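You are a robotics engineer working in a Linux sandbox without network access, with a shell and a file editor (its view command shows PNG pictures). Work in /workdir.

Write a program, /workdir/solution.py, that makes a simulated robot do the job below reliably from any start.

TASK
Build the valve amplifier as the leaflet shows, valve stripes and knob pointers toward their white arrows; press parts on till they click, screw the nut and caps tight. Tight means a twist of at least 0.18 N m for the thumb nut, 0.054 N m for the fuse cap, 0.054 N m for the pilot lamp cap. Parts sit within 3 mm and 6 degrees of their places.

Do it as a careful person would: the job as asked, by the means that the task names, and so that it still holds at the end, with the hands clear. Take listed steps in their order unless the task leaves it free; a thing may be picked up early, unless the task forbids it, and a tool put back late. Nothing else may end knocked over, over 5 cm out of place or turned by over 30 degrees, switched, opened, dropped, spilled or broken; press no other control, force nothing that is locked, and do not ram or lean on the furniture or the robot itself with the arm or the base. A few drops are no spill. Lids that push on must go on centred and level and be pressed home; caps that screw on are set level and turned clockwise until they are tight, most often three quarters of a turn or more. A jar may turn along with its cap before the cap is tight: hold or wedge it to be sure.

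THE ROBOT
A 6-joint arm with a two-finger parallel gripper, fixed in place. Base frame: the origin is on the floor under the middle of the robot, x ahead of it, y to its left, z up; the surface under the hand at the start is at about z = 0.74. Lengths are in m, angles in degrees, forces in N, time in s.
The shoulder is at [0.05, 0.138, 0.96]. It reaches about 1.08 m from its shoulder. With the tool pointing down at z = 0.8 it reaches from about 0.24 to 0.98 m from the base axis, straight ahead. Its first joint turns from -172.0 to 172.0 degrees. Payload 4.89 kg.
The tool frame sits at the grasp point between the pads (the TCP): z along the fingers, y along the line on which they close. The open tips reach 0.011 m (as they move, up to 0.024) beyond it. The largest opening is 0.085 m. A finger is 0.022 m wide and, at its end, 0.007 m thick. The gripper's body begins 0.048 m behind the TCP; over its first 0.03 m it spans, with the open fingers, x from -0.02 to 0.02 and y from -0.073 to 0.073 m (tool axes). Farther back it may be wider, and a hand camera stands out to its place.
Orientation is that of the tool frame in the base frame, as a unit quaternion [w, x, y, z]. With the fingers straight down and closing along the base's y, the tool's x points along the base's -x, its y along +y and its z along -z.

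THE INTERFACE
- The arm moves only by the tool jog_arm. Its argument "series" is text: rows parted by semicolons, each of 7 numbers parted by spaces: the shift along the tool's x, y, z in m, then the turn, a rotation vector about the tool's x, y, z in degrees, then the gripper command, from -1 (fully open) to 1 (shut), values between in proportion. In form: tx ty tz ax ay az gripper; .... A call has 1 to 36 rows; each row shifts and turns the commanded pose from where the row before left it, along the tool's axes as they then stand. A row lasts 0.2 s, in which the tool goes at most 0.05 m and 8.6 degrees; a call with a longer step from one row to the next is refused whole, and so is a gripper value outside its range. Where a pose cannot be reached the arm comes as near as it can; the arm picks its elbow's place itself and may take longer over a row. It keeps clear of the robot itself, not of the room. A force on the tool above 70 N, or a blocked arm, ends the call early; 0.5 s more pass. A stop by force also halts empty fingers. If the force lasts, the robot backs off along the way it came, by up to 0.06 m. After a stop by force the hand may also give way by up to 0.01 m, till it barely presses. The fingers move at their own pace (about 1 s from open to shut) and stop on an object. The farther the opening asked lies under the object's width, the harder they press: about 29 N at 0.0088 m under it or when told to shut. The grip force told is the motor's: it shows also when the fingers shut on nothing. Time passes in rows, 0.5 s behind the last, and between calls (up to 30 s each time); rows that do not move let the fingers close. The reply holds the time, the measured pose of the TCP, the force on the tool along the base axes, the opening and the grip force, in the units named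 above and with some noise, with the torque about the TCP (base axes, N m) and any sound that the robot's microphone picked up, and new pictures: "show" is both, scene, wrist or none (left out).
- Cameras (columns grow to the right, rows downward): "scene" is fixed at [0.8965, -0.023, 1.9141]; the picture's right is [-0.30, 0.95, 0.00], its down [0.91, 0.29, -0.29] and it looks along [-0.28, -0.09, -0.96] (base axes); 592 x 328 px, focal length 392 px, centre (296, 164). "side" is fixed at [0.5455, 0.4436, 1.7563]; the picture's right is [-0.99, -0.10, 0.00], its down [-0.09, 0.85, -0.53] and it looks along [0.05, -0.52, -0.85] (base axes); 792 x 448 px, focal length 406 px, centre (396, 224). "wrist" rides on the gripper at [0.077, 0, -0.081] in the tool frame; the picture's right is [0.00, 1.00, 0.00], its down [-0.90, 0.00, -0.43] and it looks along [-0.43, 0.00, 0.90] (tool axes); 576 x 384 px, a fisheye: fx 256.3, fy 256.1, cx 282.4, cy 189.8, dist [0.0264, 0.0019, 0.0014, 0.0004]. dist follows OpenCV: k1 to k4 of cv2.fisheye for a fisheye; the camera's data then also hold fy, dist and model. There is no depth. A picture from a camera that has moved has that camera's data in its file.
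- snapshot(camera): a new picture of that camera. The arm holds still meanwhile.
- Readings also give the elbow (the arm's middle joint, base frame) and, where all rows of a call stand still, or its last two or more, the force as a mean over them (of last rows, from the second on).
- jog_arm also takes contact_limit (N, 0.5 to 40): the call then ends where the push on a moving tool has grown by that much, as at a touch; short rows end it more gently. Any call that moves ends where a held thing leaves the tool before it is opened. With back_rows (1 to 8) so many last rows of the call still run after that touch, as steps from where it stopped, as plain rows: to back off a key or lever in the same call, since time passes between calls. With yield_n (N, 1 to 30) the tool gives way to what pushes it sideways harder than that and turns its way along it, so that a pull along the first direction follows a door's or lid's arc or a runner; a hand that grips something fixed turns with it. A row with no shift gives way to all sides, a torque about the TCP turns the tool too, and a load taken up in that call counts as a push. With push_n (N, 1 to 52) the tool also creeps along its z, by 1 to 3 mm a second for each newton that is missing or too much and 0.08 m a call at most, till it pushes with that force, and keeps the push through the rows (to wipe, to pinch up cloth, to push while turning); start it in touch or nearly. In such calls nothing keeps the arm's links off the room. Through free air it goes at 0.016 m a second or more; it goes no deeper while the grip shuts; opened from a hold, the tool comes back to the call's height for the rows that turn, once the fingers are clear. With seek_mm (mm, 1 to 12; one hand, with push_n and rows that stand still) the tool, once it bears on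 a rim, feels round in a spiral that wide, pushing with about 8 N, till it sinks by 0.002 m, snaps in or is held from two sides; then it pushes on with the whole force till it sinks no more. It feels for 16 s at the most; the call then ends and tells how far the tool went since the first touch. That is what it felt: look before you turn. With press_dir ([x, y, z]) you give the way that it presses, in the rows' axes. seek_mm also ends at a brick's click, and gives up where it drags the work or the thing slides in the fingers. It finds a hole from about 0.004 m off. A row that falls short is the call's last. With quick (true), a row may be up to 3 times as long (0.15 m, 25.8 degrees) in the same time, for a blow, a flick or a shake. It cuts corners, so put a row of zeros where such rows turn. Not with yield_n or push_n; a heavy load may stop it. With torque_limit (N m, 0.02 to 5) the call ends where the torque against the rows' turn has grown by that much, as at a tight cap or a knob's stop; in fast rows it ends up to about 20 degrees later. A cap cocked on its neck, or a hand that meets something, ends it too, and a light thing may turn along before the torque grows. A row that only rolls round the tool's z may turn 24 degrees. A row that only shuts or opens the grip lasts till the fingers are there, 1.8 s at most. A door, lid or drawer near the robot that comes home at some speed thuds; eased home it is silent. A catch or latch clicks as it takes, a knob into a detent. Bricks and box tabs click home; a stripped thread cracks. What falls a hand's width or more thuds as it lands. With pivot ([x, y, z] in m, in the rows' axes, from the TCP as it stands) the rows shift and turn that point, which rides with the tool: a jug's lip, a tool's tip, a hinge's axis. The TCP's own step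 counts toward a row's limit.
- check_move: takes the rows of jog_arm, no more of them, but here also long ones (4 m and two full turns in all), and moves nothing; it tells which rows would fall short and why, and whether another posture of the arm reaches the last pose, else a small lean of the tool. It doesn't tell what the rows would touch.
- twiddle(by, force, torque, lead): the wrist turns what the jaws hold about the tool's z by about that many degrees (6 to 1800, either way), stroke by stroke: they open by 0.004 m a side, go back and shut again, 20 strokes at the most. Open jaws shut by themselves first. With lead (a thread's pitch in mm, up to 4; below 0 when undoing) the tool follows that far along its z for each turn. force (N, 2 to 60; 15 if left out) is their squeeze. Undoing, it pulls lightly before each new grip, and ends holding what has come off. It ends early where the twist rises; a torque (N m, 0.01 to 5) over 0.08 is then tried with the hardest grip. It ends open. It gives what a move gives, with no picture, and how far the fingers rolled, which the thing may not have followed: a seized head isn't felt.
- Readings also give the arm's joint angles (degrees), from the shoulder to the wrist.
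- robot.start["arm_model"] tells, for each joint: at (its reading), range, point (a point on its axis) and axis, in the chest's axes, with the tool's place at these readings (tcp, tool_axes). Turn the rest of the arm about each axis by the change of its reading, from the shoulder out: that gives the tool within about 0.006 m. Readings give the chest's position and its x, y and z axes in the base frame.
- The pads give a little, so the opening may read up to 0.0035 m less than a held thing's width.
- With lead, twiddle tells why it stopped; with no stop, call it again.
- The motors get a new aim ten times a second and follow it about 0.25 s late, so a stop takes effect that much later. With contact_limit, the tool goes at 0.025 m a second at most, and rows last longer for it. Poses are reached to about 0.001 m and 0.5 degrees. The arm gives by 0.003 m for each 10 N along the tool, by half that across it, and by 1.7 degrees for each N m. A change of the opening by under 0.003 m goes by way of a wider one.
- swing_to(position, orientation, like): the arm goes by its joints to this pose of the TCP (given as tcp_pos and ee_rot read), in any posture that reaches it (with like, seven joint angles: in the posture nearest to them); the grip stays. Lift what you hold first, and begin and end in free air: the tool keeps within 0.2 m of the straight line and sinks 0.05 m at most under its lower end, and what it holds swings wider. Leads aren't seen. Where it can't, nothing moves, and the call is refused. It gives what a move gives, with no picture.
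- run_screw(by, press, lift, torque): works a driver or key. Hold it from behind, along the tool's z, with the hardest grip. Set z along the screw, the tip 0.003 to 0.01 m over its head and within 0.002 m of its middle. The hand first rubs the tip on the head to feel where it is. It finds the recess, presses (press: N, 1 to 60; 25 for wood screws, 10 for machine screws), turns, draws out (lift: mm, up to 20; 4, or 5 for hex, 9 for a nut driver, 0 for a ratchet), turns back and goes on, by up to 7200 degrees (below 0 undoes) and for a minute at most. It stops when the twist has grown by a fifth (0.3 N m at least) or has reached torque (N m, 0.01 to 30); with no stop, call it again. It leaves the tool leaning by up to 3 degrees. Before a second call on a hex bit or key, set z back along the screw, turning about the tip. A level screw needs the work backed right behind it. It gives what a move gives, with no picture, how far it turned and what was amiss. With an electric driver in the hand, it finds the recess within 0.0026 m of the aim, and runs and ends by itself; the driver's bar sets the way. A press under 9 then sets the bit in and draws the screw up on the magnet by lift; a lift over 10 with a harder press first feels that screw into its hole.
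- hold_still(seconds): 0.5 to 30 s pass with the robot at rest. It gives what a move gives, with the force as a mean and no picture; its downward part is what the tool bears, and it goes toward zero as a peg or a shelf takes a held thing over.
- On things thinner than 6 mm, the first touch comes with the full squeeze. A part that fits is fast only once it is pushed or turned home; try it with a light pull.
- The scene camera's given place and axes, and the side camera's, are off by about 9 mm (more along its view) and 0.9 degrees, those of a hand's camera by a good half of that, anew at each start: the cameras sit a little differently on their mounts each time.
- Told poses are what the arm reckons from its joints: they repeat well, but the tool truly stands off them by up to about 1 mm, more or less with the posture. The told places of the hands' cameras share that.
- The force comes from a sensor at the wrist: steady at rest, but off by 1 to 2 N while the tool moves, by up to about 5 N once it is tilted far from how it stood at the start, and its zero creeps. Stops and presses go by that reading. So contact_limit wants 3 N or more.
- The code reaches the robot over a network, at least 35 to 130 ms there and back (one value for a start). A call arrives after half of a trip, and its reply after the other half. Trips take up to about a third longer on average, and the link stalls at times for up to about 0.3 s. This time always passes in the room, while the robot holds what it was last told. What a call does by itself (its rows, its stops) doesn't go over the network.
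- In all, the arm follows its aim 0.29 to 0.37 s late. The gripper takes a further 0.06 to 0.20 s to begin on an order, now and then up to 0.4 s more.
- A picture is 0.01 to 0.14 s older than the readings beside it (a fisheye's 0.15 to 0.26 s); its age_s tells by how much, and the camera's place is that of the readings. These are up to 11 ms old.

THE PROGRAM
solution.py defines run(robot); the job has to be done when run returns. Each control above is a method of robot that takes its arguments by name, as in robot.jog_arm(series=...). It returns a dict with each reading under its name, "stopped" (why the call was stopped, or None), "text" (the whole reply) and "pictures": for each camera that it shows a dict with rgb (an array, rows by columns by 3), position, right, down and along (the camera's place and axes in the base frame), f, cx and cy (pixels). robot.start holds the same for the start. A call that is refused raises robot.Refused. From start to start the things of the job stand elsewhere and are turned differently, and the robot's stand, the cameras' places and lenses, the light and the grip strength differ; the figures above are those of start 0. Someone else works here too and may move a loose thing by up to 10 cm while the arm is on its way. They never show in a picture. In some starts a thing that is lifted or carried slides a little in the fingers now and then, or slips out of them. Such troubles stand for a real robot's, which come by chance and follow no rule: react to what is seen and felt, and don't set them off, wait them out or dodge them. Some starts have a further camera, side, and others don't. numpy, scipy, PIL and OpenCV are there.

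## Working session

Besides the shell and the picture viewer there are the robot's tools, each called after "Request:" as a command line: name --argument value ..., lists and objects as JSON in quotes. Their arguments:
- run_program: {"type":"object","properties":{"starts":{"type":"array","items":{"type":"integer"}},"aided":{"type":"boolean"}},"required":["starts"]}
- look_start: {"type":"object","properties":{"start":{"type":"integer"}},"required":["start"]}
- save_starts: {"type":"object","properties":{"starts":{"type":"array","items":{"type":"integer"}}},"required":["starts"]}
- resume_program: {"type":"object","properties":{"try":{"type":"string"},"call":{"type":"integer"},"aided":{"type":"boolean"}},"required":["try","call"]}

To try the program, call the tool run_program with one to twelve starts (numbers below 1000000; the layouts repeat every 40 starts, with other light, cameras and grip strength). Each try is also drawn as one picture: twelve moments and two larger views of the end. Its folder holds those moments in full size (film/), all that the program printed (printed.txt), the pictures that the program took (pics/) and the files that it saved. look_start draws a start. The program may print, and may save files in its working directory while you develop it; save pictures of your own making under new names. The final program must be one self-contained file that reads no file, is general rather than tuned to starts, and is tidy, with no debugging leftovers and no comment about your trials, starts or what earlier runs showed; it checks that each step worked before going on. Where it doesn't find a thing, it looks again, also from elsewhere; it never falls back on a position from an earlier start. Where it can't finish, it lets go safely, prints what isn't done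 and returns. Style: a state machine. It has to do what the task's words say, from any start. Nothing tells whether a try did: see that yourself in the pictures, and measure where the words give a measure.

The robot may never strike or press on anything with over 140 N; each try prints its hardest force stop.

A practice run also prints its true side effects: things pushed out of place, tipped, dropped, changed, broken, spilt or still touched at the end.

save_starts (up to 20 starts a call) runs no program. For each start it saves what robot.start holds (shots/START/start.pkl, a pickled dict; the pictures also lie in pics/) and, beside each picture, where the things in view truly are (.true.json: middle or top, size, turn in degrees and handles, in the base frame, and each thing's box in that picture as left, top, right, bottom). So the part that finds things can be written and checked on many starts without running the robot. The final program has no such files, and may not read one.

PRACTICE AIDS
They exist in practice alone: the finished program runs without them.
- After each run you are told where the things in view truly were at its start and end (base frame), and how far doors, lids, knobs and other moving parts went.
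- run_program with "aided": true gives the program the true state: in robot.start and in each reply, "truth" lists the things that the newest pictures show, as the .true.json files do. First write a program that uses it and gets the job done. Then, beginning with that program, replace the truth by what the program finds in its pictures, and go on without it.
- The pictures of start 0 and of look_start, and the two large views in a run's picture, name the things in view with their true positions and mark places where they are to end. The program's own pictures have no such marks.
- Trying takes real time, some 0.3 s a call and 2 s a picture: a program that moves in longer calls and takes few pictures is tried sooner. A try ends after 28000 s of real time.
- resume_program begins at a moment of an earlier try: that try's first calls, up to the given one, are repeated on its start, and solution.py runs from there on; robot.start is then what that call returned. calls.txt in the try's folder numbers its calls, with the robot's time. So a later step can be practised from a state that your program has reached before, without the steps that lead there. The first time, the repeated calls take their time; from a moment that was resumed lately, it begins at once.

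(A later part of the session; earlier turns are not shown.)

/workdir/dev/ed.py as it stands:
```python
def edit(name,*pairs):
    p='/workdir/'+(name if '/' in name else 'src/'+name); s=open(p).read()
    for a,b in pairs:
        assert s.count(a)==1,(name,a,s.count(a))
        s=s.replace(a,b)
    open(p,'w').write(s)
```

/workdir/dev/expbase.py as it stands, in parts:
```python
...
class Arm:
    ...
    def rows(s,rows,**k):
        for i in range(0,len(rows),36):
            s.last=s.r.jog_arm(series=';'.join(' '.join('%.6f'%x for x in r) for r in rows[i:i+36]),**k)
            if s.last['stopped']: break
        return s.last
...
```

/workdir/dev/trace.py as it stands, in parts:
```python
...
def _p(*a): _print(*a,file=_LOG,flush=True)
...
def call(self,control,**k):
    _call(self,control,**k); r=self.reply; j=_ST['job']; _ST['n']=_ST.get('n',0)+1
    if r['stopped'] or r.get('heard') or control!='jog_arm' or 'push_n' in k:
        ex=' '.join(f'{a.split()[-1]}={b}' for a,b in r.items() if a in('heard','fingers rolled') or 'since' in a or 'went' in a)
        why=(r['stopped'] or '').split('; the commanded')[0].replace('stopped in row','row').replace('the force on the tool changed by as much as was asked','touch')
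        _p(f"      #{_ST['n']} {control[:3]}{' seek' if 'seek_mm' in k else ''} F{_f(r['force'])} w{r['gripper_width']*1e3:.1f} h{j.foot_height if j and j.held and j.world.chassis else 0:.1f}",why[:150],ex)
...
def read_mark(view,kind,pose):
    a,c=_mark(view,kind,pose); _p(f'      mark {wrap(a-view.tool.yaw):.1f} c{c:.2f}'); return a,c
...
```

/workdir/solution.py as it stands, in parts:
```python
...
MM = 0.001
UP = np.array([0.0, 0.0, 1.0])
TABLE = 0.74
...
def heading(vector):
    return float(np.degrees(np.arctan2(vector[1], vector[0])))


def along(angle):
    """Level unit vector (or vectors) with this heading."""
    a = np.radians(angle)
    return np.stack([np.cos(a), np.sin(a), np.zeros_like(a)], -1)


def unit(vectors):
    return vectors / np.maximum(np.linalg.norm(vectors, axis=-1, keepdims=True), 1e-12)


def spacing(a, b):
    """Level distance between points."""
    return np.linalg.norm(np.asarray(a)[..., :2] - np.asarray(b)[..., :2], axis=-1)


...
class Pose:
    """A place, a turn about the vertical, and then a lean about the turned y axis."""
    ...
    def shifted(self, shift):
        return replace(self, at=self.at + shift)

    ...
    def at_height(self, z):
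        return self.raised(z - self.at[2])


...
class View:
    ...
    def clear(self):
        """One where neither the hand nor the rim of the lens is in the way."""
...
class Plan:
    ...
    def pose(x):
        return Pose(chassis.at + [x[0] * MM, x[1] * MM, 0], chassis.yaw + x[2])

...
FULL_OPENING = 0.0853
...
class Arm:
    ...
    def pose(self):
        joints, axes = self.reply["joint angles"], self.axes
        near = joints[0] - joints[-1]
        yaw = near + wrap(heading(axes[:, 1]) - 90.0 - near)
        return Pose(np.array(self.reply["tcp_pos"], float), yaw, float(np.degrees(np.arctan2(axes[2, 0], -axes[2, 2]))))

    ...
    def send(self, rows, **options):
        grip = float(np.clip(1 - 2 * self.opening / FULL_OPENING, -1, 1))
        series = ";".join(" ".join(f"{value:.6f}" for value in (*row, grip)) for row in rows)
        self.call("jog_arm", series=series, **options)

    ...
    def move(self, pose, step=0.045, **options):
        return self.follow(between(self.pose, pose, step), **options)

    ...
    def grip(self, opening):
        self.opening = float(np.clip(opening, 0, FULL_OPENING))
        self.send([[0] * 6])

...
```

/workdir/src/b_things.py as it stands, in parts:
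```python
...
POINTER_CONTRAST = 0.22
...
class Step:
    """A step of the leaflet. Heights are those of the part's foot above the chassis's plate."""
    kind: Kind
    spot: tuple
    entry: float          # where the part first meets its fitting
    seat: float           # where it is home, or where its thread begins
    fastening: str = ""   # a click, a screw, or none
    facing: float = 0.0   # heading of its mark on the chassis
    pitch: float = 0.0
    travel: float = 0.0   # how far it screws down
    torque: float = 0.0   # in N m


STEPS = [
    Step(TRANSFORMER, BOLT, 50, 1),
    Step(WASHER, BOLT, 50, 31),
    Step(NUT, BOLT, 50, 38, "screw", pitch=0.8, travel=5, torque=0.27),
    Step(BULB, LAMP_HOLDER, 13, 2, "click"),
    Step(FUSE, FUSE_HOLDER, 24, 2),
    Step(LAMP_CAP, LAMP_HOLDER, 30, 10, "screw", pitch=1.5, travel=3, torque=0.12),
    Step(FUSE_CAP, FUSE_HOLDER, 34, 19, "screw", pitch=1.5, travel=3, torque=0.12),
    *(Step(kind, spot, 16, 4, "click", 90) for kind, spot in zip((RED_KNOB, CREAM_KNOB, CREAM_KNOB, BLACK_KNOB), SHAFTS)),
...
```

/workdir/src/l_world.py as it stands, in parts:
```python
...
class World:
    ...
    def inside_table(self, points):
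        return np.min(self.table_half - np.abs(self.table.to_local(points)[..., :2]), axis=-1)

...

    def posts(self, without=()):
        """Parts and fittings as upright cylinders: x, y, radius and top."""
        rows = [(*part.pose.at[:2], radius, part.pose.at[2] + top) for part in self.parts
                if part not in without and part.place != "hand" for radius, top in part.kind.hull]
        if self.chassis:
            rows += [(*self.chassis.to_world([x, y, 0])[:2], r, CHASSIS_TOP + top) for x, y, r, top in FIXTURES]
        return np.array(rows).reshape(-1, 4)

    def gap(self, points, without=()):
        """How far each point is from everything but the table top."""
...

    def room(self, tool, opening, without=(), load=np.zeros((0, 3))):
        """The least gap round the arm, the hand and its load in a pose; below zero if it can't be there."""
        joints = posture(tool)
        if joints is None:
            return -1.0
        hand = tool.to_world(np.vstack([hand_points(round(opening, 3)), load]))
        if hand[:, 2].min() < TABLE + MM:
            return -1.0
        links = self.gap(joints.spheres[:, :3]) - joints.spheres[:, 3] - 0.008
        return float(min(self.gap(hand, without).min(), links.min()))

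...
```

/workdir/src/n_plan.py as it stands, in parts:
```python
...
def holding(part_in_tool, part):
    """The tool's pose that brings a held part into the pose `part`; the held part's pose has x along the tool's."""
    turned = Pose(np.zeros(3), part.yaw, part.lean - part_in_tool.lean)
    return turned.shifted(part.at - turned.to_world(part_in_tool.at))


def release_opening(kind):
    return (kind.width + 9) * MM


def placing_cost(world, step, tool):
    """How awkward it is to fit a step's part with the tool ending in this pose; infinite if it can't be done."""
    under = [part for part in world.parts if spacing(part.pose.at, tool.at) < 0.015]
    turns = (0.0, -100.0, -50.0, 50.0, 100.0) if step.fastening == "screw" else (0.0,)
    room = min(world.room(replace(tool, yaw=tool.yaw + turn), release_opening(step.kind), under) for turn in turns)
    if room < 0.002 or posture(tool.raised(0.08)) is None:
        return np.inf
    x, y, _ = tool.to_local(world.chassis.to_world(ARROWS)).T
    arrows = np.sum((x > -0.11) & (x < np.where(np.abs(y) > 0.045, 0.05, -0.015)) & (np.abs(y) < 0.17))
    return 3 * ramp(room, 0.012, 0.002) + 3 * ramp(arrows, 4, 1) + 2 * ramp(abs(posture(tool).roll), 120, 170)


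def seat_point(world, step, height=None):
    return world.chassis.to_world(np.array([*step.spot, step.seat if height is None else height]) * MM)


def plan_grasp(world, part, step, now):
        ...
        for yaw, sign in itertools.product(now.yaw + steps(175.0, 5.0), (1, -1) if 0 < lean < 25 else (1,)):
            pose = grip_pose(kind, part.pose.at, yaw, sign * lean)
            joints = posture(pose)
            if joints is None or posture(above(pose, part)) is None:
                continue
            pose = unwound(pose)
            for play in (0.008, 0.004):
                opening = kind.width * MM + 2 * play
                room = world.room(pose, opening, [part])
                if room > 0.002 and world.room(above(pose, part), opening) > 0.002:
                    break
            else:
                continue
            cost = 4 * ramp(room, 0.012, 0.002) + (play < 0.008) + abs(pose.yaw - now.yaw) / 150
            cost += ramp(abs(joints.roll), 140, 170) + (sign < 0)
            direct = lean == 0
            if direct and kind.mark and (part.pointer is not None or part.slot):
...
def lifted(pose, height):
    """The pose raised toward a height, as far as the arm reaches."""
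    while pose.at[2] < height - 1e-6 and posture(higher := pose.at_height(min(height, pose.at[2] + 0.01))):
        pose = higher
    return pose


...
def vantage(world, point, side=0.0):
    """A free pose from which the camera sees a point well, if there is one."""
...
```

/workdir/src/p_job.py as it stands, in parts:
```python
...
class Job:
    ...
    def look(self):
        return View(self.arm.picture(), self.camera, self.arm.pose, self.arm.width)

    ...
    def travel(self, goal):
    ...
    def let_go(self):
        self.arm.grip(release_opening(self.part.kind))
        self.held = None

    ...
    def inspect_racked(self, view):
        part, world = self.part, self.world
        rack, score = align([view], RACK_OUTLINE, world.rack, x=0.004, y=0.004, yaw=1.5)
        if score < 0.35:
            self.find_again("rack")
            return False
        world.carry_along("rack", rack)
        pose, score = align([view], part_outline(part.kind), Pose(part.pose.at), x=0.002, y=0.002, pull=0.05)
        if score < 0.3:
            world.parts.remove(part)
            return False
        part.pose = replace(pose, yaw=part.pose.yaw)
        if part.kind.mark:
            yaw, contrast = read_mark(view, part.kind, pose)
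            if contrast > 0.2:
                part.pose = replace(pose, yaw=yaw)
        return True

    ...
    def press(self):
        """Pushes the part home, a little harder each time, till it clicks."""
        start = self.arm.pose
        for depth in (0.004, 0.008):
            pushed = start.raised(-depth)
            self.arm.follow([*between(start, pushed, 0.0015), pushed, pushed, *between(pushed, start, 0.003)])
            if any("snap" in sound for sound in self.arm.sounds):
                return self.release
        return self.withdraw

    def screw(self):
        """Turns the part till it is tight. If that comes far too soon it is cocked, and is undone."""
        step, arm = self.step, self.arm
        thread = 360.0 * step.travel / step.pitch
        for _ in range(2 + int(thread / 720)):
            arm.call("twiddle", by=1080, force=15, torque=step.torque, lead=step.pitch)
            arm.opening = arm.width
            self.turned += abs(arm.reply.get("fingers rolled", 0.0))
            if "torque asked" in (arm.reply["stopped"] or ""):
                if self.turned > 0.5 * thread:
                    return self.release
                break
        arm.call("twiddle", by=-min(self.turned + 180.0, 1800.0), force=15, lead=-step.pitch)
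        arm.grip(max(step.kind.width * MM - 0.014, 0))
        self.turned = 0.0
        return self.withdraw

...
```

```bash
cd /workdir; python3 - <<'E'
exec(open('/workdir/dev/ed.py').read())
edit('b_things.py',('torque=0.27','torque=0.18'),('10, "screw", pitch=1.5, travel=3, torque=0.12','10, "screw", pitch=1.5, travel=3, torque=0.054'),('19, "screw", pitch=1.5, travel=3, torque=0.12','19, "screw", pitch=1.5, travel=3, torque=0.054'),
('    torque: float = 0.0   # in N m','    torque: float = 0.0   # what counts as tight, in N m'))
edit('l_world.py',('''    def posts(self, without=()):
        """Parts and fittings as upright cylinders: x, y, radius and top."""''','''    def posts(self, without=None):
        """Parts and fittings as upright cylinders (x, y, radius, top), but not those at the point `without`."""'''),
('''                if part not in without and part.place != "hand" for''','''                if part.place != "hand" for'''),
('''        return np.array(rows).reshape(-1, 4)

    def gap(self, points, without=()):''','''        rows = np.array(rows).reshape(-1, 4)
        return rows if without is None else rows[spacing(rows, without) > 0.008]

    def gap(self, points, without=None):'''),
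('opening, without=(), load','opening, without=None, load'))
edit('n_plan.py',('''    under = [part for part in world.parts if spacing(part.pose.at, tool.at) < 0.015]
''',''),('release_opening(step.kind), under) for turn in turns)','release_opening(step.kind), seat_point(world, step))\n               for turn in turns)'),('world.room(pose, opening, [part])','world.room(pose, opening, part.pose.at)'))
edit('p_job.py',('''        for _ in range(2 + int(thread / 720)):
            arm.call("twiddle", by=1080, force=15, torque=step.torque, lead=step.pitch)
''','''        for margin in (0.06,) * (1 + int(thread / 1000)) + (0.04, 0.025):
            arm.call("twiddle", by=1080, force=15, torque=step.torque + margin, lead=step.pitch)
'''),
('''                    return self.release
                break
        arm.call("twiddle", by=-min(self.turned + 180.0, 1800.0), force=15, lead=-step.pitch)
        arm.grip(max(step.kind.width * MM - 0.014, 0))
        self.turned = 0.0
        return self.withdraw
''','''                    return self.release
                arm.call("twiddle", by=-self.turned - 180.0, force=15, lead=-step.pitch)
                self.turned = 0.0
                break
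        arm.grip(max(step.kind.width * MM - 0.014, 0))
        return self.withdraw
'''),
('''        if score < 0.3:
            world.parts.remove(part)
            return False
        part.pose = replace(pose, yaw=part.pose.yaw)
        if part.kind.mark:
            yaw, contrast = read_mark(view, part.kind, pose)
            if contrast > 0.2:
                part.pose = replace(pose, yaw=yaw)
''','''        if score > 0.4:
            part.pose = replace(pose, yaw=part.pose.yaw)
        if part.kind.mark:
            yaw, contrast = read_mark(view, part.kind, pose)
            if contrast > POINTER_CONTRAST:
                part.pose = replace(pose, yaw=yaw)
'''))
E
cat > dev/xdrop.py <<'E'

import os as _os
def _drop_run(self):
    _ST['job']=self; rng=np.random.default_rng(int(_os.getcwd().split('start')[-1])); arm=self.arm
    state=self.survey
    while state!=self.choose: _ST['s']=state.__name__; state=state()
    W=self.world; drops=[]
    for step in list(STEPS):
        self.todo=[step]; self.tries.clear(); state=self.choose
        try:
            while state not in(self.aim,self.set_down,self.search,self.finish): _ST['s']=state.__name__; state=state()
            if state in(self.search,self.finish): continue
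            r=np.hypot(*self.bare[:,:2].T); spots=self.bare[(r>0.4)&(r<0.85)]
            spots=spots[((spots-W.rack.at)@unit(W.rack.at-W.chassis.at)<0.1)]
            spot=spots[np.argmax(np.minimum(W.gap(spots+UP*0.005),0.09)+0.5*np.minimum(W.inside_table(spots),0.12)+rng.uniform(0,0.01,len(spots)))]
            way=along(heading(spot)+rng.uniform(-90,90))
            t=holding(self.held,Pose(spot+UP*rng.uniform(0.08,0.13),heading(spot)+rng.uniform(-60,60)))
            self.travel(t.shifted(-way*0.09)); rows=[[*(way*0.03)@arm.axes,0,0,0]]*4
            arm.opening=self.part.kind.width*MM+0.012
            arm.send(rows); part=self.part; self.held=None; part.pose=Pose(spot); W.parts.remove(part); arm.opening=FULL_OPENING
            arm.call('hold_still',seconds=2)
            _ST['s']='fallen'
            for side,z in((0,0.99),(60,0.93)):
                p=vantage(W,spot,side)
                if p: self.travel(p.at_height(z)); self.look()
            tr=[t for t in arm.reply.get('truth',[]) if part.kind.name.split()[-1] in t['name'] and spacing(t['centre'],spot)<0.25]
            tr=min(tr,key=lambda t:spacing(t['centre'],spot)) if tr else None
            if tr: part.pose=Pose(np.array([*tr['centre'][:2],TABLE]))
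            drops.append(f"{part.kind.name[:9]}:{tr and tr['tilt']}@{tr and round(spacing(tr['centre'],spot)*100)}")
            _ST['s']='fallen2'; p=Pose(part.pose.at-along(heading(spot))*0.0,heading(spot)).at_height(0.86)
            if W.room(p,0.06)>0.01: arm.opening=0.06; self.travel(p); self.look()
            part.place='junk'; W.parts.append(part)
        except Trouble as e:
            _p('TROUBLE',e)
            if self.held: self.let_go()
            arm.move(lifted(arm.pose,1.0),step=0.02)
    _print(' '.join(drops))
_normal=_run
def _run(self):
    return _drop_run(self) if int(_os.getcwd().split('start')[-1]) in DROPS else _normal(self)
DROPS=(2,3,7,8)
E
cat src/*.py dev/trace.py dev/xdrop.py > solution.py; python3 -m py_compile solution.py
```

```text
(no output)
```

Request:
run_program --starts '[2,3,7,8,10,11,12,13]' --aided true

```text
start 2: the program ran to its end; ended at 742 s after 308 calls; force stops 0; side effects: va small on the floor; va can on the floor; picture: runs/021_start2/film.png
truly, at the start (base frame, m): amplifier chassis middle [0.711, -0.056, 0.793], turned -87.0 degrees; ring transformer middle [0.87, -0.381, 0.755], turned 174.0 degrees; clamping washer middle [0.727, 0.28, 0.773], turned -80.0 degrees; fuse middle [0.739, 0.217, 0.768], turned -80.0 degrees; rectifier valve middle [0.715, 0.343, 0.802], turned -60.0 degrees; power valve middle [0.794, 0.292, 0.794], turned -95.0 degrees; power valve middle [0.782, 0.355, 0.794], turned -50.0 degrees; small valve middle [0.817, 0.166, 0.783], turned -105.0 degrees; small valve middle [0.75, 0.154, 0.783], turned -70.0 degrees; valve shield middle [0.852, -0.554, 0.772], turned -157.0 degrees; valve shield middle [0.814, -0.293, 0.772], turned 151.0 degrees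; can capacitor middle [0.486, -0.53, 0.765], turned 80.0 degrees; can capacitor middle [0.632, -0.583, 0.765], turned 132.0 degrees; red knob middle [0.739, -0.428, 0.75], turned -141.0 degrees; cream knob middle [0.485, -0.219, 0.75], turned 121.0 degrees; cream knob middle [0.622, -0.344, 0.75], turned -132.0 degrees
truly, at the end (base frame, m): amplifier chassis middle [0.711, -0.056, 0.793], turned -87.0 degrees; ring transformer middle [0.51, 0.314, 0.755], turned 116.0 degrees; clamping washer middle [0.408, 0.185, 0.741], turned -51.0 degrees; fuse middle [0.491, -0.024, 0.756], turned 7.0 degrees; rectifier valve middle [0.692, -0.285, 0.759], turned -53.0 degrees; power valve middle [0.475, -0.4, 0.755], turned 165.0 degrees; power valve middle [0.45, 0.092, 0.786], turned -29.0 degrees; small valve middle [0.415, -0.391, 0.015], turned 80.0 degrees; small valve middle [0.543, 0.179, 0.755], turned -117.0 degrees; valve shield middle [0.852, -0.554, 0.772], turned -157.0 degrees; valve shield middle [0.769, -0.371, 0.76], turned 137.0 degrees; can capacitor middle [-0.024, -0.538, 0.025], turned 152.0 degrees; can capacitor middle [0.383, -0.373, 0.755], turned -111.0 degrees; red knob middle [0.738, -0.428, 0.75], turned -141.0 degrees; cream knob middle [0.403, -0.184, 0.75], turned 146.0 degrees; cream knob middle [0.644, -0.399, 0.75], turned -147.0 degrees
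transform:0@8 washer:0@8 thumb nut:None@None bulb:None@None fuse:0@9 lamp cap:None@None fuse cap:0@11 cream kno:0@8 cream kno:0@9 capacitor:None@None capacitor:90@11 rectifier:85@3 power val:91@3 power val:0@8 small val:93@2 small val:93@13 shield:90@5

start 3: the program ran to its end; ended at 765 s after 322 calls; force stops 0; side effects: va bulb on the floor; picture: runs/021_start3/film.png
truly, at the start (base frame, m): amplifier chassis middle [0.665, -0.164, 0.793], turned -91.0 degrees; ring transformer middle [0.768, -0.476, 0.755], turned 86.0 degrees; clamping washer middle [0.55, 0.175, 0.773], turned -72.0 degrees; fuse middle [0.571, 0.114, 0.768], turned -72.0 degrees; rectifier valve middle [0.53, 0.235, 0.802], turned -52.0 degrees; power valve middle [0.615, 0.196, 0.794], turned -87.0 degrees; power valve middle [0.595, 0.257, 0.794], turned -42.0 degrees; small valve middle [0.655, 0.075, 0.783], turned -97.0 degrees; small valve middle [0.591, 0.053, 0.783], turned -62.0 degrees; valve shield middle [0.485, -0.456, 0.772], turned 33.0 degrees; valve shield middle [0.718, -0.576, 0.772], turned 92.0 degrees; can capacitor middle [0.718, -0.394, 0.765], turned -173.0 degrees; can capacitor middle [0.604, -0.412, 0.765], turned 90.0 degrees; red knob middle [0.583, -0.595, 0.75], turned -28.0 degrees; cream knob middle [0.465, -0.676, 0.75], turned -7.0 degrees; cream knob middle [0.493, -0.369, 0.75], turned -83.0 degrees
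truly, at the end (base frame, m): amplifier chassis middle [0.665, -0.164, 0.793], turned -91.0 degrees; ring transformer middle [0.401, -0.18, 0.755], turned -29.0 degrees; clamping washer middle [0.425, 0.0, 0.741], turned -44.0 degrees; rectifier valve middle [0.612, -0.415, 0.759], turned -77.0 degrees; power valve middle [0.445, -0.065, 0.755], turned -24.0 degrees; power valve middle [0.474, -0.323, 0.755], turned -118.0 degrees; small valve middle [0.698, -0.484, 0.755], turned 167.0 degrees; small valve middle [0.726, 0.152, 0.755], turned 150.0 degrees; valve shield middle [0.748, 0.033, 0.76], turned 178.0 degrees; valve shield middle [0.361, -0.456, 0.76], turned -67.0 degrees; can capacitor middle [0.586, -0.52, 0.755], turned 124.0 degrees; can capacitor middle [0.465, -0.27, 0.765], turned 76.0 degrees; red knob middle [0.583, -0.595, 0.75], turned -28.0 degrees; cream knob middle [0.456, -0.224, 0.752], turned 151.0 degrees; cream knob middle [0.349, -0.375, 0.75], turned -147.0 degrees; black knob middle [0.616, -0.543, 0.75], turned 12.0 degrees
transform:0@9 washer:0@7 thumb nut:None@None bulb:None@None fuse:0@9 lamp cap:None@None fuse cap:None@None cream kno:0@8 cream kno:95@9 capacitor:180@6 capacitor:90@12 rectifier:85@10 power val:91@4 power val:91@5 small val:93@9 small val:93@2 shield:90@4 shield:90@10

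start 7: the program ran to its end; ended at 802 s after 337 calls; force stops 0; side effects: none; picture: runs/021_start7/film.png
truly, at the start (base frame, m): amplifier chassis middle [0.547, -0.033, 0.793], turned -179.0 degrees; ring transformer middle [0.645, -0.294, 0.755], turned -73.0 degrees; clamping washer middle [0.463, 0.254, 0.773], turned -66.0 degrees; fuse middle [0.489, 0.195, 0.768], turned -66.0 degrees; rectifier valve middle [0.437, 0.312, 0.802], turned -46.0 degrees; power valve middle [0.525, 0.282, 0.794], turned -81.0 degrees; power valve middle [0.499, 0.34, 0.794], turned -36.0 degrees; small valve middle [0.577, 0.165, 0.783], turned -91.0 degrees; small valve middle [0.515, 0.137, 0.783], turned -56.0 degrees; valve shield middle [0.544, -0.183, 0.772], turned -95.0 degrees; valve shield middle [0.54, -0.439, 0.772], turned -127.0 degrees; can capacitor middle [0.38, -0.422, 0.765], turned -93.0 degrees; can capacitor middle [0.591, -0.515, 0.765], turned -153.0 degrees; red knob middle [0.475, -0.276, 0.75], turned 126.0 degrees; cream knob middle [0.551, -0.377, 0.75], turned 3.0 degrees; cream knob middle [0.628, -0.454, 0.75], turned -157.0 degrees
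truly, at the end (base frame, m): amplifier chassis middle [0.547, -0.033, 0.793], turned -179.0 degrees; ring transformer middle [0.628, 0.192, 0.755], turned -134.0 degrees; clamping washer middle [0.715, 0.209, 0.741], turned -50.0 degrees; fuse middle [0.578, -0.266, 0.756], turned -110.0 degrees; rectifier valve middle [0.323, 0.154, 0.759], turned -157.0 degrees; power valve middle [0.82, 0.176, 0.755], turned -50.0 degrees; power valve middle [0.355, -0.328, 0.755], turned -120.0 degrees; small valve middle [0.359, -0.508, 0.755], turned -110.0 degrees; small valve middle [0.621, -0.197, 0.755], turned -87.0 degrees; valve shield middle [0.419, -0.488, 0.777], turned -110.0 degrees; valve shield middle [0.436, -0.335, 0.76], turned -33.0 degrees; can capacitor middle [0.381, -0.233, 0.755], turned -27.0 degrees; can capacitor middle [0.415, -0.43, 0.755], turned -108.0 degrees; red knob middle [0.475, -0.276, 0.75], turned 126.0 degrees; cream knob middle [0.71, -0.291, 0.752], turned -75.0 degrees; cream knob middle [0.662, -0.144, 0.75], turned -159.0 degrees
transform:0@8 washer:0@8 thumb nut:None@None bulb:None@None fuse:0@8 lamp cap:0@19 fuse cap:0@18 cream kno:0@10 cream kno:95@7 black kno:0@11 capacitor:90@12 capacitor:90@5 rectifier:85@5 power val:91@1 power val:91@4 small val:93@3 small val:93@1 shield:21@6 shield:90@8

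start 8: the program ran to its end; ended at 739 s after 301 calls; force stops 0; side effects: va fuse on the floor; picture: runs/021_start8/film.png
truly, at the start (base frame, m): amplifier chassis middle [0.788, -0.056, 0.793], turned -92.0 degrees; ring transformer middle [0.765, -0.408, 0.755], turned -164.0 degrees; clamping washer middle [0.711, 0.283, 0.773], turned -85.0 degrees; rectifier valve middle [0.706, 0.347, 0.802], turned -65.0 degrees; power valve middle [0.779, 0.289, 0.794], turned -100.0 degrees; power valve middle [0.774, 0.353, 0.794], turned -55.0 degrees; small valve middle [0.79, 0.162, 0.783], turned -110.0 degrees; small valve middle [0.723, 0.156, 0.783], turned -75.0 degrees; valve shield middle [0.789, -0.535, 0.772], turned 132.0 degrees; valve shield middle [0.654, -0.27, 0.772], turned -59.0 degrees; can capacitor middle [0.784, -0.288, 0.765], turned 134.0 degrees; can capacitor middle [0.859, -0.308, 0.765], turned -78.0 degrees; red knob middle [0.465, -0.503, 0.75], turned 10.0 degrees; cream knob middle [0.67, -0.511, 0.75], turned 23.0 degrees; cream knob middle [0.855, -0.576, 0.75], turned -25.0 degrees; black knob middle [0.607, -0.464, 0.75], turned 64.0 degrees
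truly, at the end (base frame, m): amplifier chassis middle [0.788, -0.056, 0.793], turned -92.0 degrees; ring transformer middle [0.468, 0.197, 0.755], turned 135.0 degrees; clamping washer middle [0.483, -0.091, 0.741], turned -9.0 degrees; rectifier valve middle [0.473, 0.134, 0.759], turned 70.0 degrees; power valve middle [0.641, -0.212, 0.756], turned 123.0 degrees; power valve middle [0.494, -0.531, 0.756], turned 43.0 degrees; small valve middle [0.691, -0.323, 0.755], turned -104.0 degrees; small valve middle [0.501, -0.345, 0.755], turned -66.0 degrees; valve shield middle [0.49, -0.242, 0.76], turned -173.0 degrees; valve shield middle [0.674, -0.394, 0.76], turned -26.0 degrees; can capacitor middle [0.617, 0.038, 0.755], turned 58.0 degrees; can capacitor middle [0.859, -0.308, 0.765], turned -78.0 degrees; red knob middle [0.713, -0.391, 0.75], turned 104.0 degrees; cream knob middle [0.555, -0.083, 0.75], turned 68.0 degrees; cream knob middle [0.855, -0.576, 0.75], turned -25.0 degrees; black knob middle [0.628, -0.467, 0.75], turned 65.0 degrees
transform:0@9 washer:0@7 thumb nut:None@None bulb:None@None fuse:90@1 lamp cap:None@None fuse cap:None@None red knob:0@4 cream kno:0@9 capacitor:90@3 rectifier:85@6 power val:93@5 power val:93@5 small val:0@11 small val:93@7 shield:90@13 shield:90@10

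start 10: the program ran to its end; ended at 786 s after 249 calls; force stops 0; side effects: none; picture: runs/021_start10/film.png
truly, at the start (base frame, m): amplifier chassis middle [0.663, -0.172, 0.793], turned 10.0 degrees; ring transformer middle [0.873, -0.544, 0.755], turned -89.0 degrees; clamping washer middle [0.701, 0.131, 0.773], turned -92.0 degrees; fuse middle [0.699, 0.067, 0.768], turned -92.0 degrees; rectifier valve middle [0.703, 0.194, 0.802], turned -72.0 degrees; power valve middle [0.769, 0.129, 0.794], turned -107.0 degrees; power valve middle [0.771, 0.193, 0.794], turned -62.0 degrees; small valve middle [0.766, 0.001, 0.783], turned -117.0 degrees; small valve middle [0.698, 0.003, 0.783], turned -82.0 degrees; valve shield middle [0.83, -0.339, 0.772], turned -167.0 degrees; valve shield middle [0.63, -0.49, 0.772], turned 46.0 degrees; can capacitor middle [0.793, -0.477, 0.765], turned -94.0 degrees; can capacitor middle [0.685, -0.614, 0.765], turned -150.0 degrees; red knob middle [0.824, -0.738, 0.75], turned 99.0 degrees; cream knob middle [0.693, -0.721, 0.75], turned -75.0 degrees; cream knob middle [0.794, -0.417, 0.75], turned 135.0 degrees
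truly, at the end (base frame, m): amplifier chassis middle [0.663, -0.171, 0.793], turned 10.0 degrees; ring transformer middle [0.54, -0.135, 0.812], turned -89.0 degrees; clamping washer middle [0.54, -0.134, 0.828], turned -58.0 degrees; fuse middle [0.538, -0.209, 0.814], turned -91.0 degrees; rectifier valve middle [0.703, 0.194, 0.802], turned -72.0 degrees; power valve middle [0.769, 0.129, 0.794], turned -107.0 degrees; power valve middle [0.771, 0.193, 0.794], turned -62.0 degrees; small valve middle [0.766, 0.001, 0.783], turned -117.0 degrees; small valve middle [0.698, 0.003, 0.783], turned -82.0 degrees; valve shield middle [0.83, -0.339, 0.772], turned -167.0 degrees; valve shield middle [0.63, -0.49, 0.772], turned 46.0 degrees; can capacitor middle [0.793, -0.477, 0.765], turned -94.0 degrees; can capacitor middle [0.685, -0.614, 0.765], turned -150.0 degrees; red knob middle [0.824, -0.738, 0.75], turned 99.0 degrees; cream knob middle [0.693, -0.721, 0.75], turned -75.0 degrees; cream knob middle [0.794, -0.417, 0.75], turned 135.0 degrees
left 13 [] 0set_down; 5set_down; 7approach:there is no room to grip the red knob*7; 7search*31

start 11: the program ran to its end; ended at 892 s after 293 calls; force stops 0; side effects: none; picture: runs/021_start11/film.png
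truly, at the start (base frame, m): amplifier chassis middle [0.678, -0.185, 0.793], turned -89.0 degrees; ring transformer middle [0.643, -0.401, 0.755], turned -90.0 degrees; clamping washer middle [0.51, 0.168, 0.773], turned -66.0 degrees; fuse middle [0.536, 0.109, 0.768], turned -66.0 degrees; rectifier valve middle [0.484, 0.227, 0.802], turned -46.0 degrees; power valve middle [0.572, 0.195, 0.794], turned -81.0 degrees; power valve middle [0.547, 0.254, 0.794], turned -36.0 degrees; small valve middle [0.624, 0.078, 0.783], turned -91.0 degrees; small valve middle [0.561, 0.051, 0.783], turned -56.0 degrees; valve shield middle [0.382, -0.587, 0.772], turned 167.0 degrees; valve shield middle [0.831, -0.684, 0.772], turned -92.0 degrees; can capacitor middle [0.54, -0.435, 0.765], turned -76.0 degrees; can capacitor middle [0.721, -0.562, 0.765], turned 77.0 degrees; red knob middle [0.503, -0.504, 0.75], turned -29.0 degrees; cream knob middle [0.49, -0.052, 0.75], turned -116.0 degrees; cream knob middle [0.848, -0.549, 0.75], turned 85.0 degrees
truly, at the end (base frame, m): 
left 11 [] 9set_down; 9search*20; 9pick:the fingers did not close on the cream knob*5

start 12: the program ran to its end; ended at 1179 s after 400 calls; force stops 0; side effects: none; picture: runs/021_start12/film.png
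truly, at the start (base frame, m): amplifier chassis middle [0.568, -0.181, 0.793], turned 158.0 degrees; ring transformer middle [0.916, -0.452, 0.755], turned 151.0 degrees; clamping washer middle [0.673, 0.185, 0.773], turned -118.0 degrees; fuse middle [0.643, 0.129, 0.768], turned -118.0 degrees; rectifier valve middle [0.703, 0.242, 0.802], turned -98.0 degrees; power valve middle [0.733, 0.154, 0.794], turned -133.0 degrees; power valve middle [0.763, 0.21, 0.794], turned -88.0 degrees; small valve middle [0.673, 0.04, 0.783], turned -143.0 degrees; small valve middle [0.613, 0.072, 0.783], turned -108.0 degrees; valve shield middle [0.766, -0.525, 0.772], turned -46.0 degrees; valve shield middle [0.705, -0.435, 0.772], turned 93.0 degrees; can capacitor middle [0.553, -0.576, 0.765], turned -156.0 degrees; can capacitor middle [0.588, -0.385, 0.765], turned -50.0 degrees; red knob middle [0.621, -0.623, 0.75], turned 3.0 degrees; cream knob middle [0.629, -0.518, 0.75], turned -110.0 degrees; cream knob middle [0.536, -0.655, 0.75], turned 123.0 degrees
truly, at the end (base frame, m): amplifier chassis middle [0.567, -0.18, 0.793], turned 158.0 degrees; ring transformer middle [0.652, -0.277, 0.812], turned 63.0 degrees; clamping washer middle [0.653, -0.276, 0.828], turned -113.0 degrees; fuse middle [0.693, -0.215, 0.814], turned -133.0 degrees; rectifier valve middle [0.576, -0.254, 0.84], turned 159.0 degrees; power valve middle [0.506, -0.227, 0.832], turned 158.0 degrees; power valve middle [0.436, -0.199, 0.832], turned 158.0 degrees; small valve middle [0.453, -0.133, 0.821], turned 159.0 degrees; small valve middle [0.516, -0.158, 0.821], turned 158.0 degrees; valve shield middle [0.453, -0.133, 0.829], turned -46.0 degrees; valve shield middle [0.516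, -0.158, 0.829], turned 123.0 degrees; can capacitor middle [0.576, -0.181, 0.821], turned -156.0 degrees; can capacitor middle [0.632, -0.202, 0.821], turned -51.0 degrees; red knob middle [0.644, -0.137, 0.81], turned 157.0 degrees; cream knob middle [0.588, -0.115, 0.81], turned 159.0 degrees; cream knob middle [0.532, -0.093, 0.81], turned 159.0 degrees
left 0 [] 0set_down; 6set_down

start 13: the program ran to its end; ended at 1143 s after 427 calls; force stops 0; side effects: none; picture: runs/021_start13/film.png
truly, at the start (base frame, m): amplifier chassis middle [0.808, -0.17, 0.793], turned -90.0 degrees; ring transformer middle [0.894, -0.418, 0.755], turned -86.0 degrees; clamping washer middle [0.656, 0.206, 0.773], turned -95.0 degrees; fuse middle [0.65, 0.142, 0.768], turned -95.0 degrees; rectifier valve middle [0.661, 0.269, 0.802], turned -75.0 degrees; power valve middle [0.723, 0.2, 0.794], turned -110.0 degrees; power valve middle [0.729, 0.264, 0.794], turned -65.0 degrees; small valve middle [0.713, 0.072, 0.783], turned -120.0 degrees; small valve middle [0.645, 0.078, 0.783], turned -85.0 degrees; valve shield middle [0.693, -0.371, 0.772], turned 10.0 degrees; valve shield middle [0.782, -0.379, 0.772], turned -128.0 degrees; can capacitor middle [0.789, -0.624, 0.765], turned 116.0 degrees; can capacitor middle [0.786, -0.459, 0.765], turned -24.0 degrees; red knob middle [0.566, -0.423, 0.75], turned -169.0 degrees; cream knob middle [0.631, -0.154, 0.75], turned 101.0 degrees; cream knob middle [0.646, -0.487, 0.75], turned 120.0 degrees
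truly, at the end (base frame, m): amplifier chassis middle [0.807, -0.17, 0.793], turned -90.0 degrees; ring transformer middle [0.866, -0.055, 0.812], turned 168.0 degrees; clamping washer middle [0.866, -0.054, 0.828], turned -67.0 degrees; fuse middle [0.793, -0.04, 0.814], turned -110.0 degrees; rectifier valve middle [0.873, -0.135, 0.84], turned -90.0 degrees; power valve middle [0.873, -0.21, 0.832], turned -89.0 degrees; power valve middle [0.873, -0.285, 0.832], turned -90.0 degrees; small valve middle [0.805, -0.294, 0.821], turned -89.0 degrees; small valve middle [0.805, -0.226, 0.821], turned -90.0 degrees; valve shield middle [0.805, -0.226, 0.829], turned 25.0 degrees; valve shield middle [0.805, -0.294, 0.829], turned -128.0 degrees; can capacitor middle [0.805, -0.162, 0.821], turned 116.0 degrees; can capacitor middle [0.803, -0.102, 0.821], turned -24.0 degrees; red knob middle [0.739, -0.115, 0.81], turned -90.0 degrees; cream knob middle [0.739, -0.175, 0.81], turned -90.0 degrees; cream knob middle [0.739, -0.235, 0.81], turned -90.0 degrees
left 0 [] 0set_down; 5set_down; 6set_down; 12set_down
```

```bash
cd /workdir && ls && wc -l src/*.py dev/*.py && cat build.sh && cat src/a_base.py src/b_things.py
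```

```text
__pycache__
base.py
build.sh
cal0.py
cal1.py
chassis_views.pkl
d0.npy
dev
geo.py
geo2.py
geo3.py
pics
runs
shots
solution.py
src
start0
t1.py
util.py
v
   104 src/a_base.py
   102 src/b_things.py
   124 src/c_view.py
   127 src/d_fit.py
   185 src/e_find.py
    99 src/k_kin.py
   155 src/l_world.py
    72 src/m_arm.py
   133 src/n_plan.py
   467 src/p_job.py
    34 dev/c1.py
    31 dev/e1.py
    19 dev/e2.py
    24 dev/e3.py
    19 dev/e4.py
    23 dev/e5.py
    22 dev/e6.py
     6 dev/ed.py
    68 dev/expbase.py
    12 dev/held.py
    42 dev/lib.py
     9 dev/old.py
    13 dev/sheet.py
    16 dev/slides.py
    18 dev/spins.py
    14 dev/stats.py
     6 dev/t1.py
    19 dev/t10.py
    12 dev/t11.py
    18 dev/t12.py
     9 dev/t2.py
    26 dev/t3.py
    22 dev/t4.py
    13 dev/t5.py
    27 dev/t6.py
    50 dev/t7.py
    16 dev/t8.py
     9 dev/t9.py
    16 dev/t_kin.py
    57 dev/trace.py
    13 dev/x1.py
    41 dev/xdrop.py
  2292 total
#!/bin/sh
cd /workdir; if [ "$1" = final ]; then cat src/*.py > solution.py; else cat src/*.py dev/trace.py > solution.py; fi; python3 -m py_compile solution.py
"""Builds the valve amplifier: a state machine over the steps of the leaflet.

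Every part is found in the pictures of the hand camera, gripped from above, measured
again in the fingers, and fitted under force control. Lengths are in metres and angles
in degrees, except where a table says millimetres.
"""
import itertools
from collections import Counter
from dataclasses import dataclass, field, replace
from functools import cached_property, lru_cache

import cv2
import numpy as np
from scipy import ndimage
from scipy.optimize import least_squares
from scipy.spatial.transform import Rotation

MM = 0.001
UP = np.array([0.0, 0.0, 1.0])
TABLE = 0.74


# ---------------------------------------------------------------- geometry

def wrap(angle):
    return (angle + 180.0) % 360.0 - 180.0


def heading(vector):
    return float(np.degrees(np.arctan2(vector[1], vector[0])))


def along(angle):
    """Level unit vector (or vectors) with this heading."""
    a = np.radians(angle)
    return np.stack([np.cos(a), np.sin(a), np.zeros_like(a)], -1)


def unit(vectors):
    return vectors / np.maximum(np.linalg.norm(vectors, axis=-1, keepdims=True), 1e-12)


def spacing(a, b):
    """Level distance between points."""
    return np.linalg.norm(np.asarray(a)[..., :2] - np.asarray(b)[..., :2], axis=-1)


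def turn_z(angle):
    return np.array([along(angle), along(angle + 90.0), UP]).T


def turn_y(angle):
    c, s = np.cos(np.radians(angle)), np.sin(np.radians(angle))
    return np.array([[c, 0, s], [0, 1, 0], [-s, 0, c]])


def ramp(value, zero, one):
    return np.clip((value - zero) / (one - zero), 0, 1)


def grid(*ranges):
    """All combinations of the values given, one to a row."""
    return np.stack(np.meshgrid(*ranges, indexing="ij"), -1).reshape(-1, len(ranges))


def steps(half, step):
    """Values from -half to half."""
    return np.arange(-round(half / step), round(half / step) + 1) * step


@dataclass(frozen=True)
class Pose:
    """A place, a turn about the vertical, and then a lean about the turned y axis."""
    at: np.ndarray
    yaw: float = 0.0
    lean: float = 0.0

    @property
    def axes(self):
        return turn_z(self.yaw) @ turn_y(self.lean)

    @property
    def tool_axes(self):
        """The axes of a tool in this pose: it points down, its camera toward -x."""
        return self.axes * [-1, 1, -1]

    def to_world(self, points):
        return self.at + np.asarray(points) @ self.axes.T

    def to_local(self, points):
        return (np.asarray(points) - self.at) @ self.axes

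    def shifted(self, shift):
        return replace(self, at=self.at + shift)

    def raised(self, height):
        return self.shifted(UP * height)

    def at_height(self, z):
        return self.raised(z - self.at[2])


class Trouble(Exception):
    """A step did not go as it should."""


# ---------------------------------------------------------------- the kit (millimetres)

@dataclass(frozen=True)
class Kind:
    """A sort of part. Its outline is a stack of convex pieces, each a list of (radius, height)."""
    name: str
    colour: str
    outline: tuple
    width: float          # between the pads
    tips: float           # height of the finger tips above the foot, when gripped
    mark: str = ""        # what shows its direction: a pointer or a stripe
    bulge: tuple = ()     # (radius, top) of what the outline leaves out

    @cached_property
    def hull(self):
        """Radii and tops, in metres, of upright cylinders that together hold the part."""
        return np.array([np.vstack(self.outline).max(0), *self.bulge]) * MM

    @property
    def radius(self):
        return self.hull[:, 0].max()

    @property
    def height(self):
        return self.hull[:, 1].max()


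def drum(radius, foot, top, *circles):
    """A cylinder, with its top face and the circles on that."""
    return ((radius, foot), (radius, top)), *(((r, top),) for r in (radius, *circles))


def dome(radius, foot, top):
    return tuple((radius * np.cos(a), foot + (top - foot) * np.sin(a)) for a in np.radians([0, 20, 40, 60, 80]))


KNOB = (((13.5, 0.5), (13.5, 3)), *drum(10.7, 3, 19.5))
TRANSFORMER = Kind("transformer", "copper", (((29, 2), (28.5, 28)), ((3.1, 29),)), 58, 8)
WASHER = Kind("washer", "steel", (((21, 2),), ((2.8, 2),)), 41.5, -4.5)
NUT = Kind("thumb nut", "brass", drum(11.7, 3.3, 14, 2.7), 25, 3, bulge=((12.5, 14),))
BULB = Kind("bulb", "steel", (((5.2, 10), *dome(5.2, 23.5, 28.5)),), 10.5, 19)
FUSE = Kind("fuse", "steel", drum(3, 10, 32), 6.4, 24)
LAMP_CAP = Kind("lamp cap", "red", (((13, 10),), ((12, 10), *dome(12, 16, 28))), 26, 3)
FUSE_CAP = Kind("fuse cap", "black", drum(10.5, 0.4, 20.5), 21, 6)
RED_KNOB = Kind("red knob", "red", KNOB, 21.5, 6, "pointer")
CREAM_KNOB = Kind("cream knob", "cream", KNOB, 21.5, 6, "pointer")
BLACK_KNOB = Kind("black knob", "black", KNOB, 21.5, 6, "pointer")
CAPACITOR = Kind("capacitor", "blue", (((15, 0.7), (15, 49)), ((11.7, 50),)), 30, 30)
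RECTIFIER = Kind("rectifier valve", "steel", (*drum(16, 13.5, 34), dome(14.1, 98, 108.5)), 41, 65, "stripe", ((20.5, 90),))
POWER_VALVE = Kind("power valve", "steel", (*drum(16, 14, 34.5), dome(14.5, 82, 93.5)), 29.5, 61, "stripe")
SMALL_VALVE = Kind("small valve", "steel", (*drum(16, 14.6, 30.5), dome(14, 61, 71.5)), 28, 43, "stripe")
SHIELD = Kind("shield", "steel", (((17.5, 65),), ((7.8, 65),)), 39.5, 40, bulge=((20, 65),))

LOOSE = (TRANSFORMER, NUT, LAMP_CAP, FUSE_CAP, RED_KNOB, CREAM_KNOB, BLACK_KNOB, CAPACITOR, SHIELD)
TWINS = {"red": (LAMP_CAP, RED_KNOB), "black": (FUSE_CAP, BLACK_KNOB)}   # a cap and a knob that look alike
POINTER_CONTRAST = 0.22

CHASSIS_HALF, CHASSIS_TOP = np.array([160, 100]) * MM, TABLE + 56 * MM
SOCKETS = [(-35, 66), (40, 66), (115, 66), (56, -2), (124, -2)]
SHAFTS = [(-55, -68), (5, -68), (65, -68), (125, -68)]
CUPS = [(-68, -4), (-8, -2)]
BOLT, LAMP_HOLDER, FUSE_HOLDER = (-115, 58), (-125, -70), (-130, -14)
ARROWS = np.array([(x, y - 25, 0) for x, y in SOCKETS] + [(x, y + 20, 0) for x, y in SHAFTS]) * MM

RACK_HALF, RACK_TOP = np.array([122, 60]) * MM, TABLE + 22 * MM
RACK_SLOTS = [(RECTIFIER, (-96, -34, -14.6)), (WASHER, (-32, -34, 10)), (FUSE, (32, -34, -10)),
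              (SMALL_VALVE, (96, -34, -14.6)), (POWER_VALVE, (-96, 34, -14.6)), (POWER_VALVE, (-32, 34, -14.6)),
              (BULB, (32, 34, -10)), (SMALL_VALVE, (96, 34, -14.6))]

LEAFLET_HALF, LEAFLET_DEPTH, LEAFLET_HEIGHT = 209 * MM, 150 * MM, 261 * MM


@dataclass(frozen=True)
class Step:
    """A step of the leaflet. Heights are those of the part's foot above the chassis's plate."""
    kind: Kind
    spot: tuple
    entry: float          # where the part first meets its fitting
    seat: float           # where it is home, or where its thread begins
    fastening: str = ""   # a click, a screw, or none
    facing: float = 0.0   # heading of its mark on the chassis
    pitch: float = 0.0
    travel: float = 0.0   # how far it screws down
    torque: float = 0.0   # what counts as tight, in N m


STEPS = [
    Step(TRANSFORMER, BOLT, 50, 1),
    Step(WASHER, BOLT, 50, 31),
    Step(NUT, BOLT, 50, 38, "screw", pitch=0.8, travel=5, torque=0.18),
    Step(BULB, LAMP_HOLDER, 13, 2, "click"),
    Step(FUSE, FUSE_HOLDER, 24, 2),
    Step(LAMP_CAP, LAMP_HOLDER, 30, 10, "screw", pitch=1.5, travel=3, torque=0.054),
    Step(FUSE_CAP, FUSE_HOLDER, 34, 19, "screw", pitch=1.5, travel=3, torque=0.054),
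    *(Step(kind, spot, 16, 4, "click", 90) for kind, spot in zip((RED_KNOB, CREAM_KNOB, CREAM_KNOB, BLACK_KNOB), SHAFTS)),
    *(Step(CAPACITOR, spot, 12, 0, "click") for spot in CUPS),
    *(Step(kind, spot, 4, -10.6, "click", -90)
      for kind, spot in zip((RECTIFIER, POWER_VALVE, POWER_VALVE, SMALL_VALVE, SMALL_VALVE), SOCKETS)),
    *(Step(SHIELD, spot, 62, 0.5, "click") for spot in SOCKETS[3:]),
]
```

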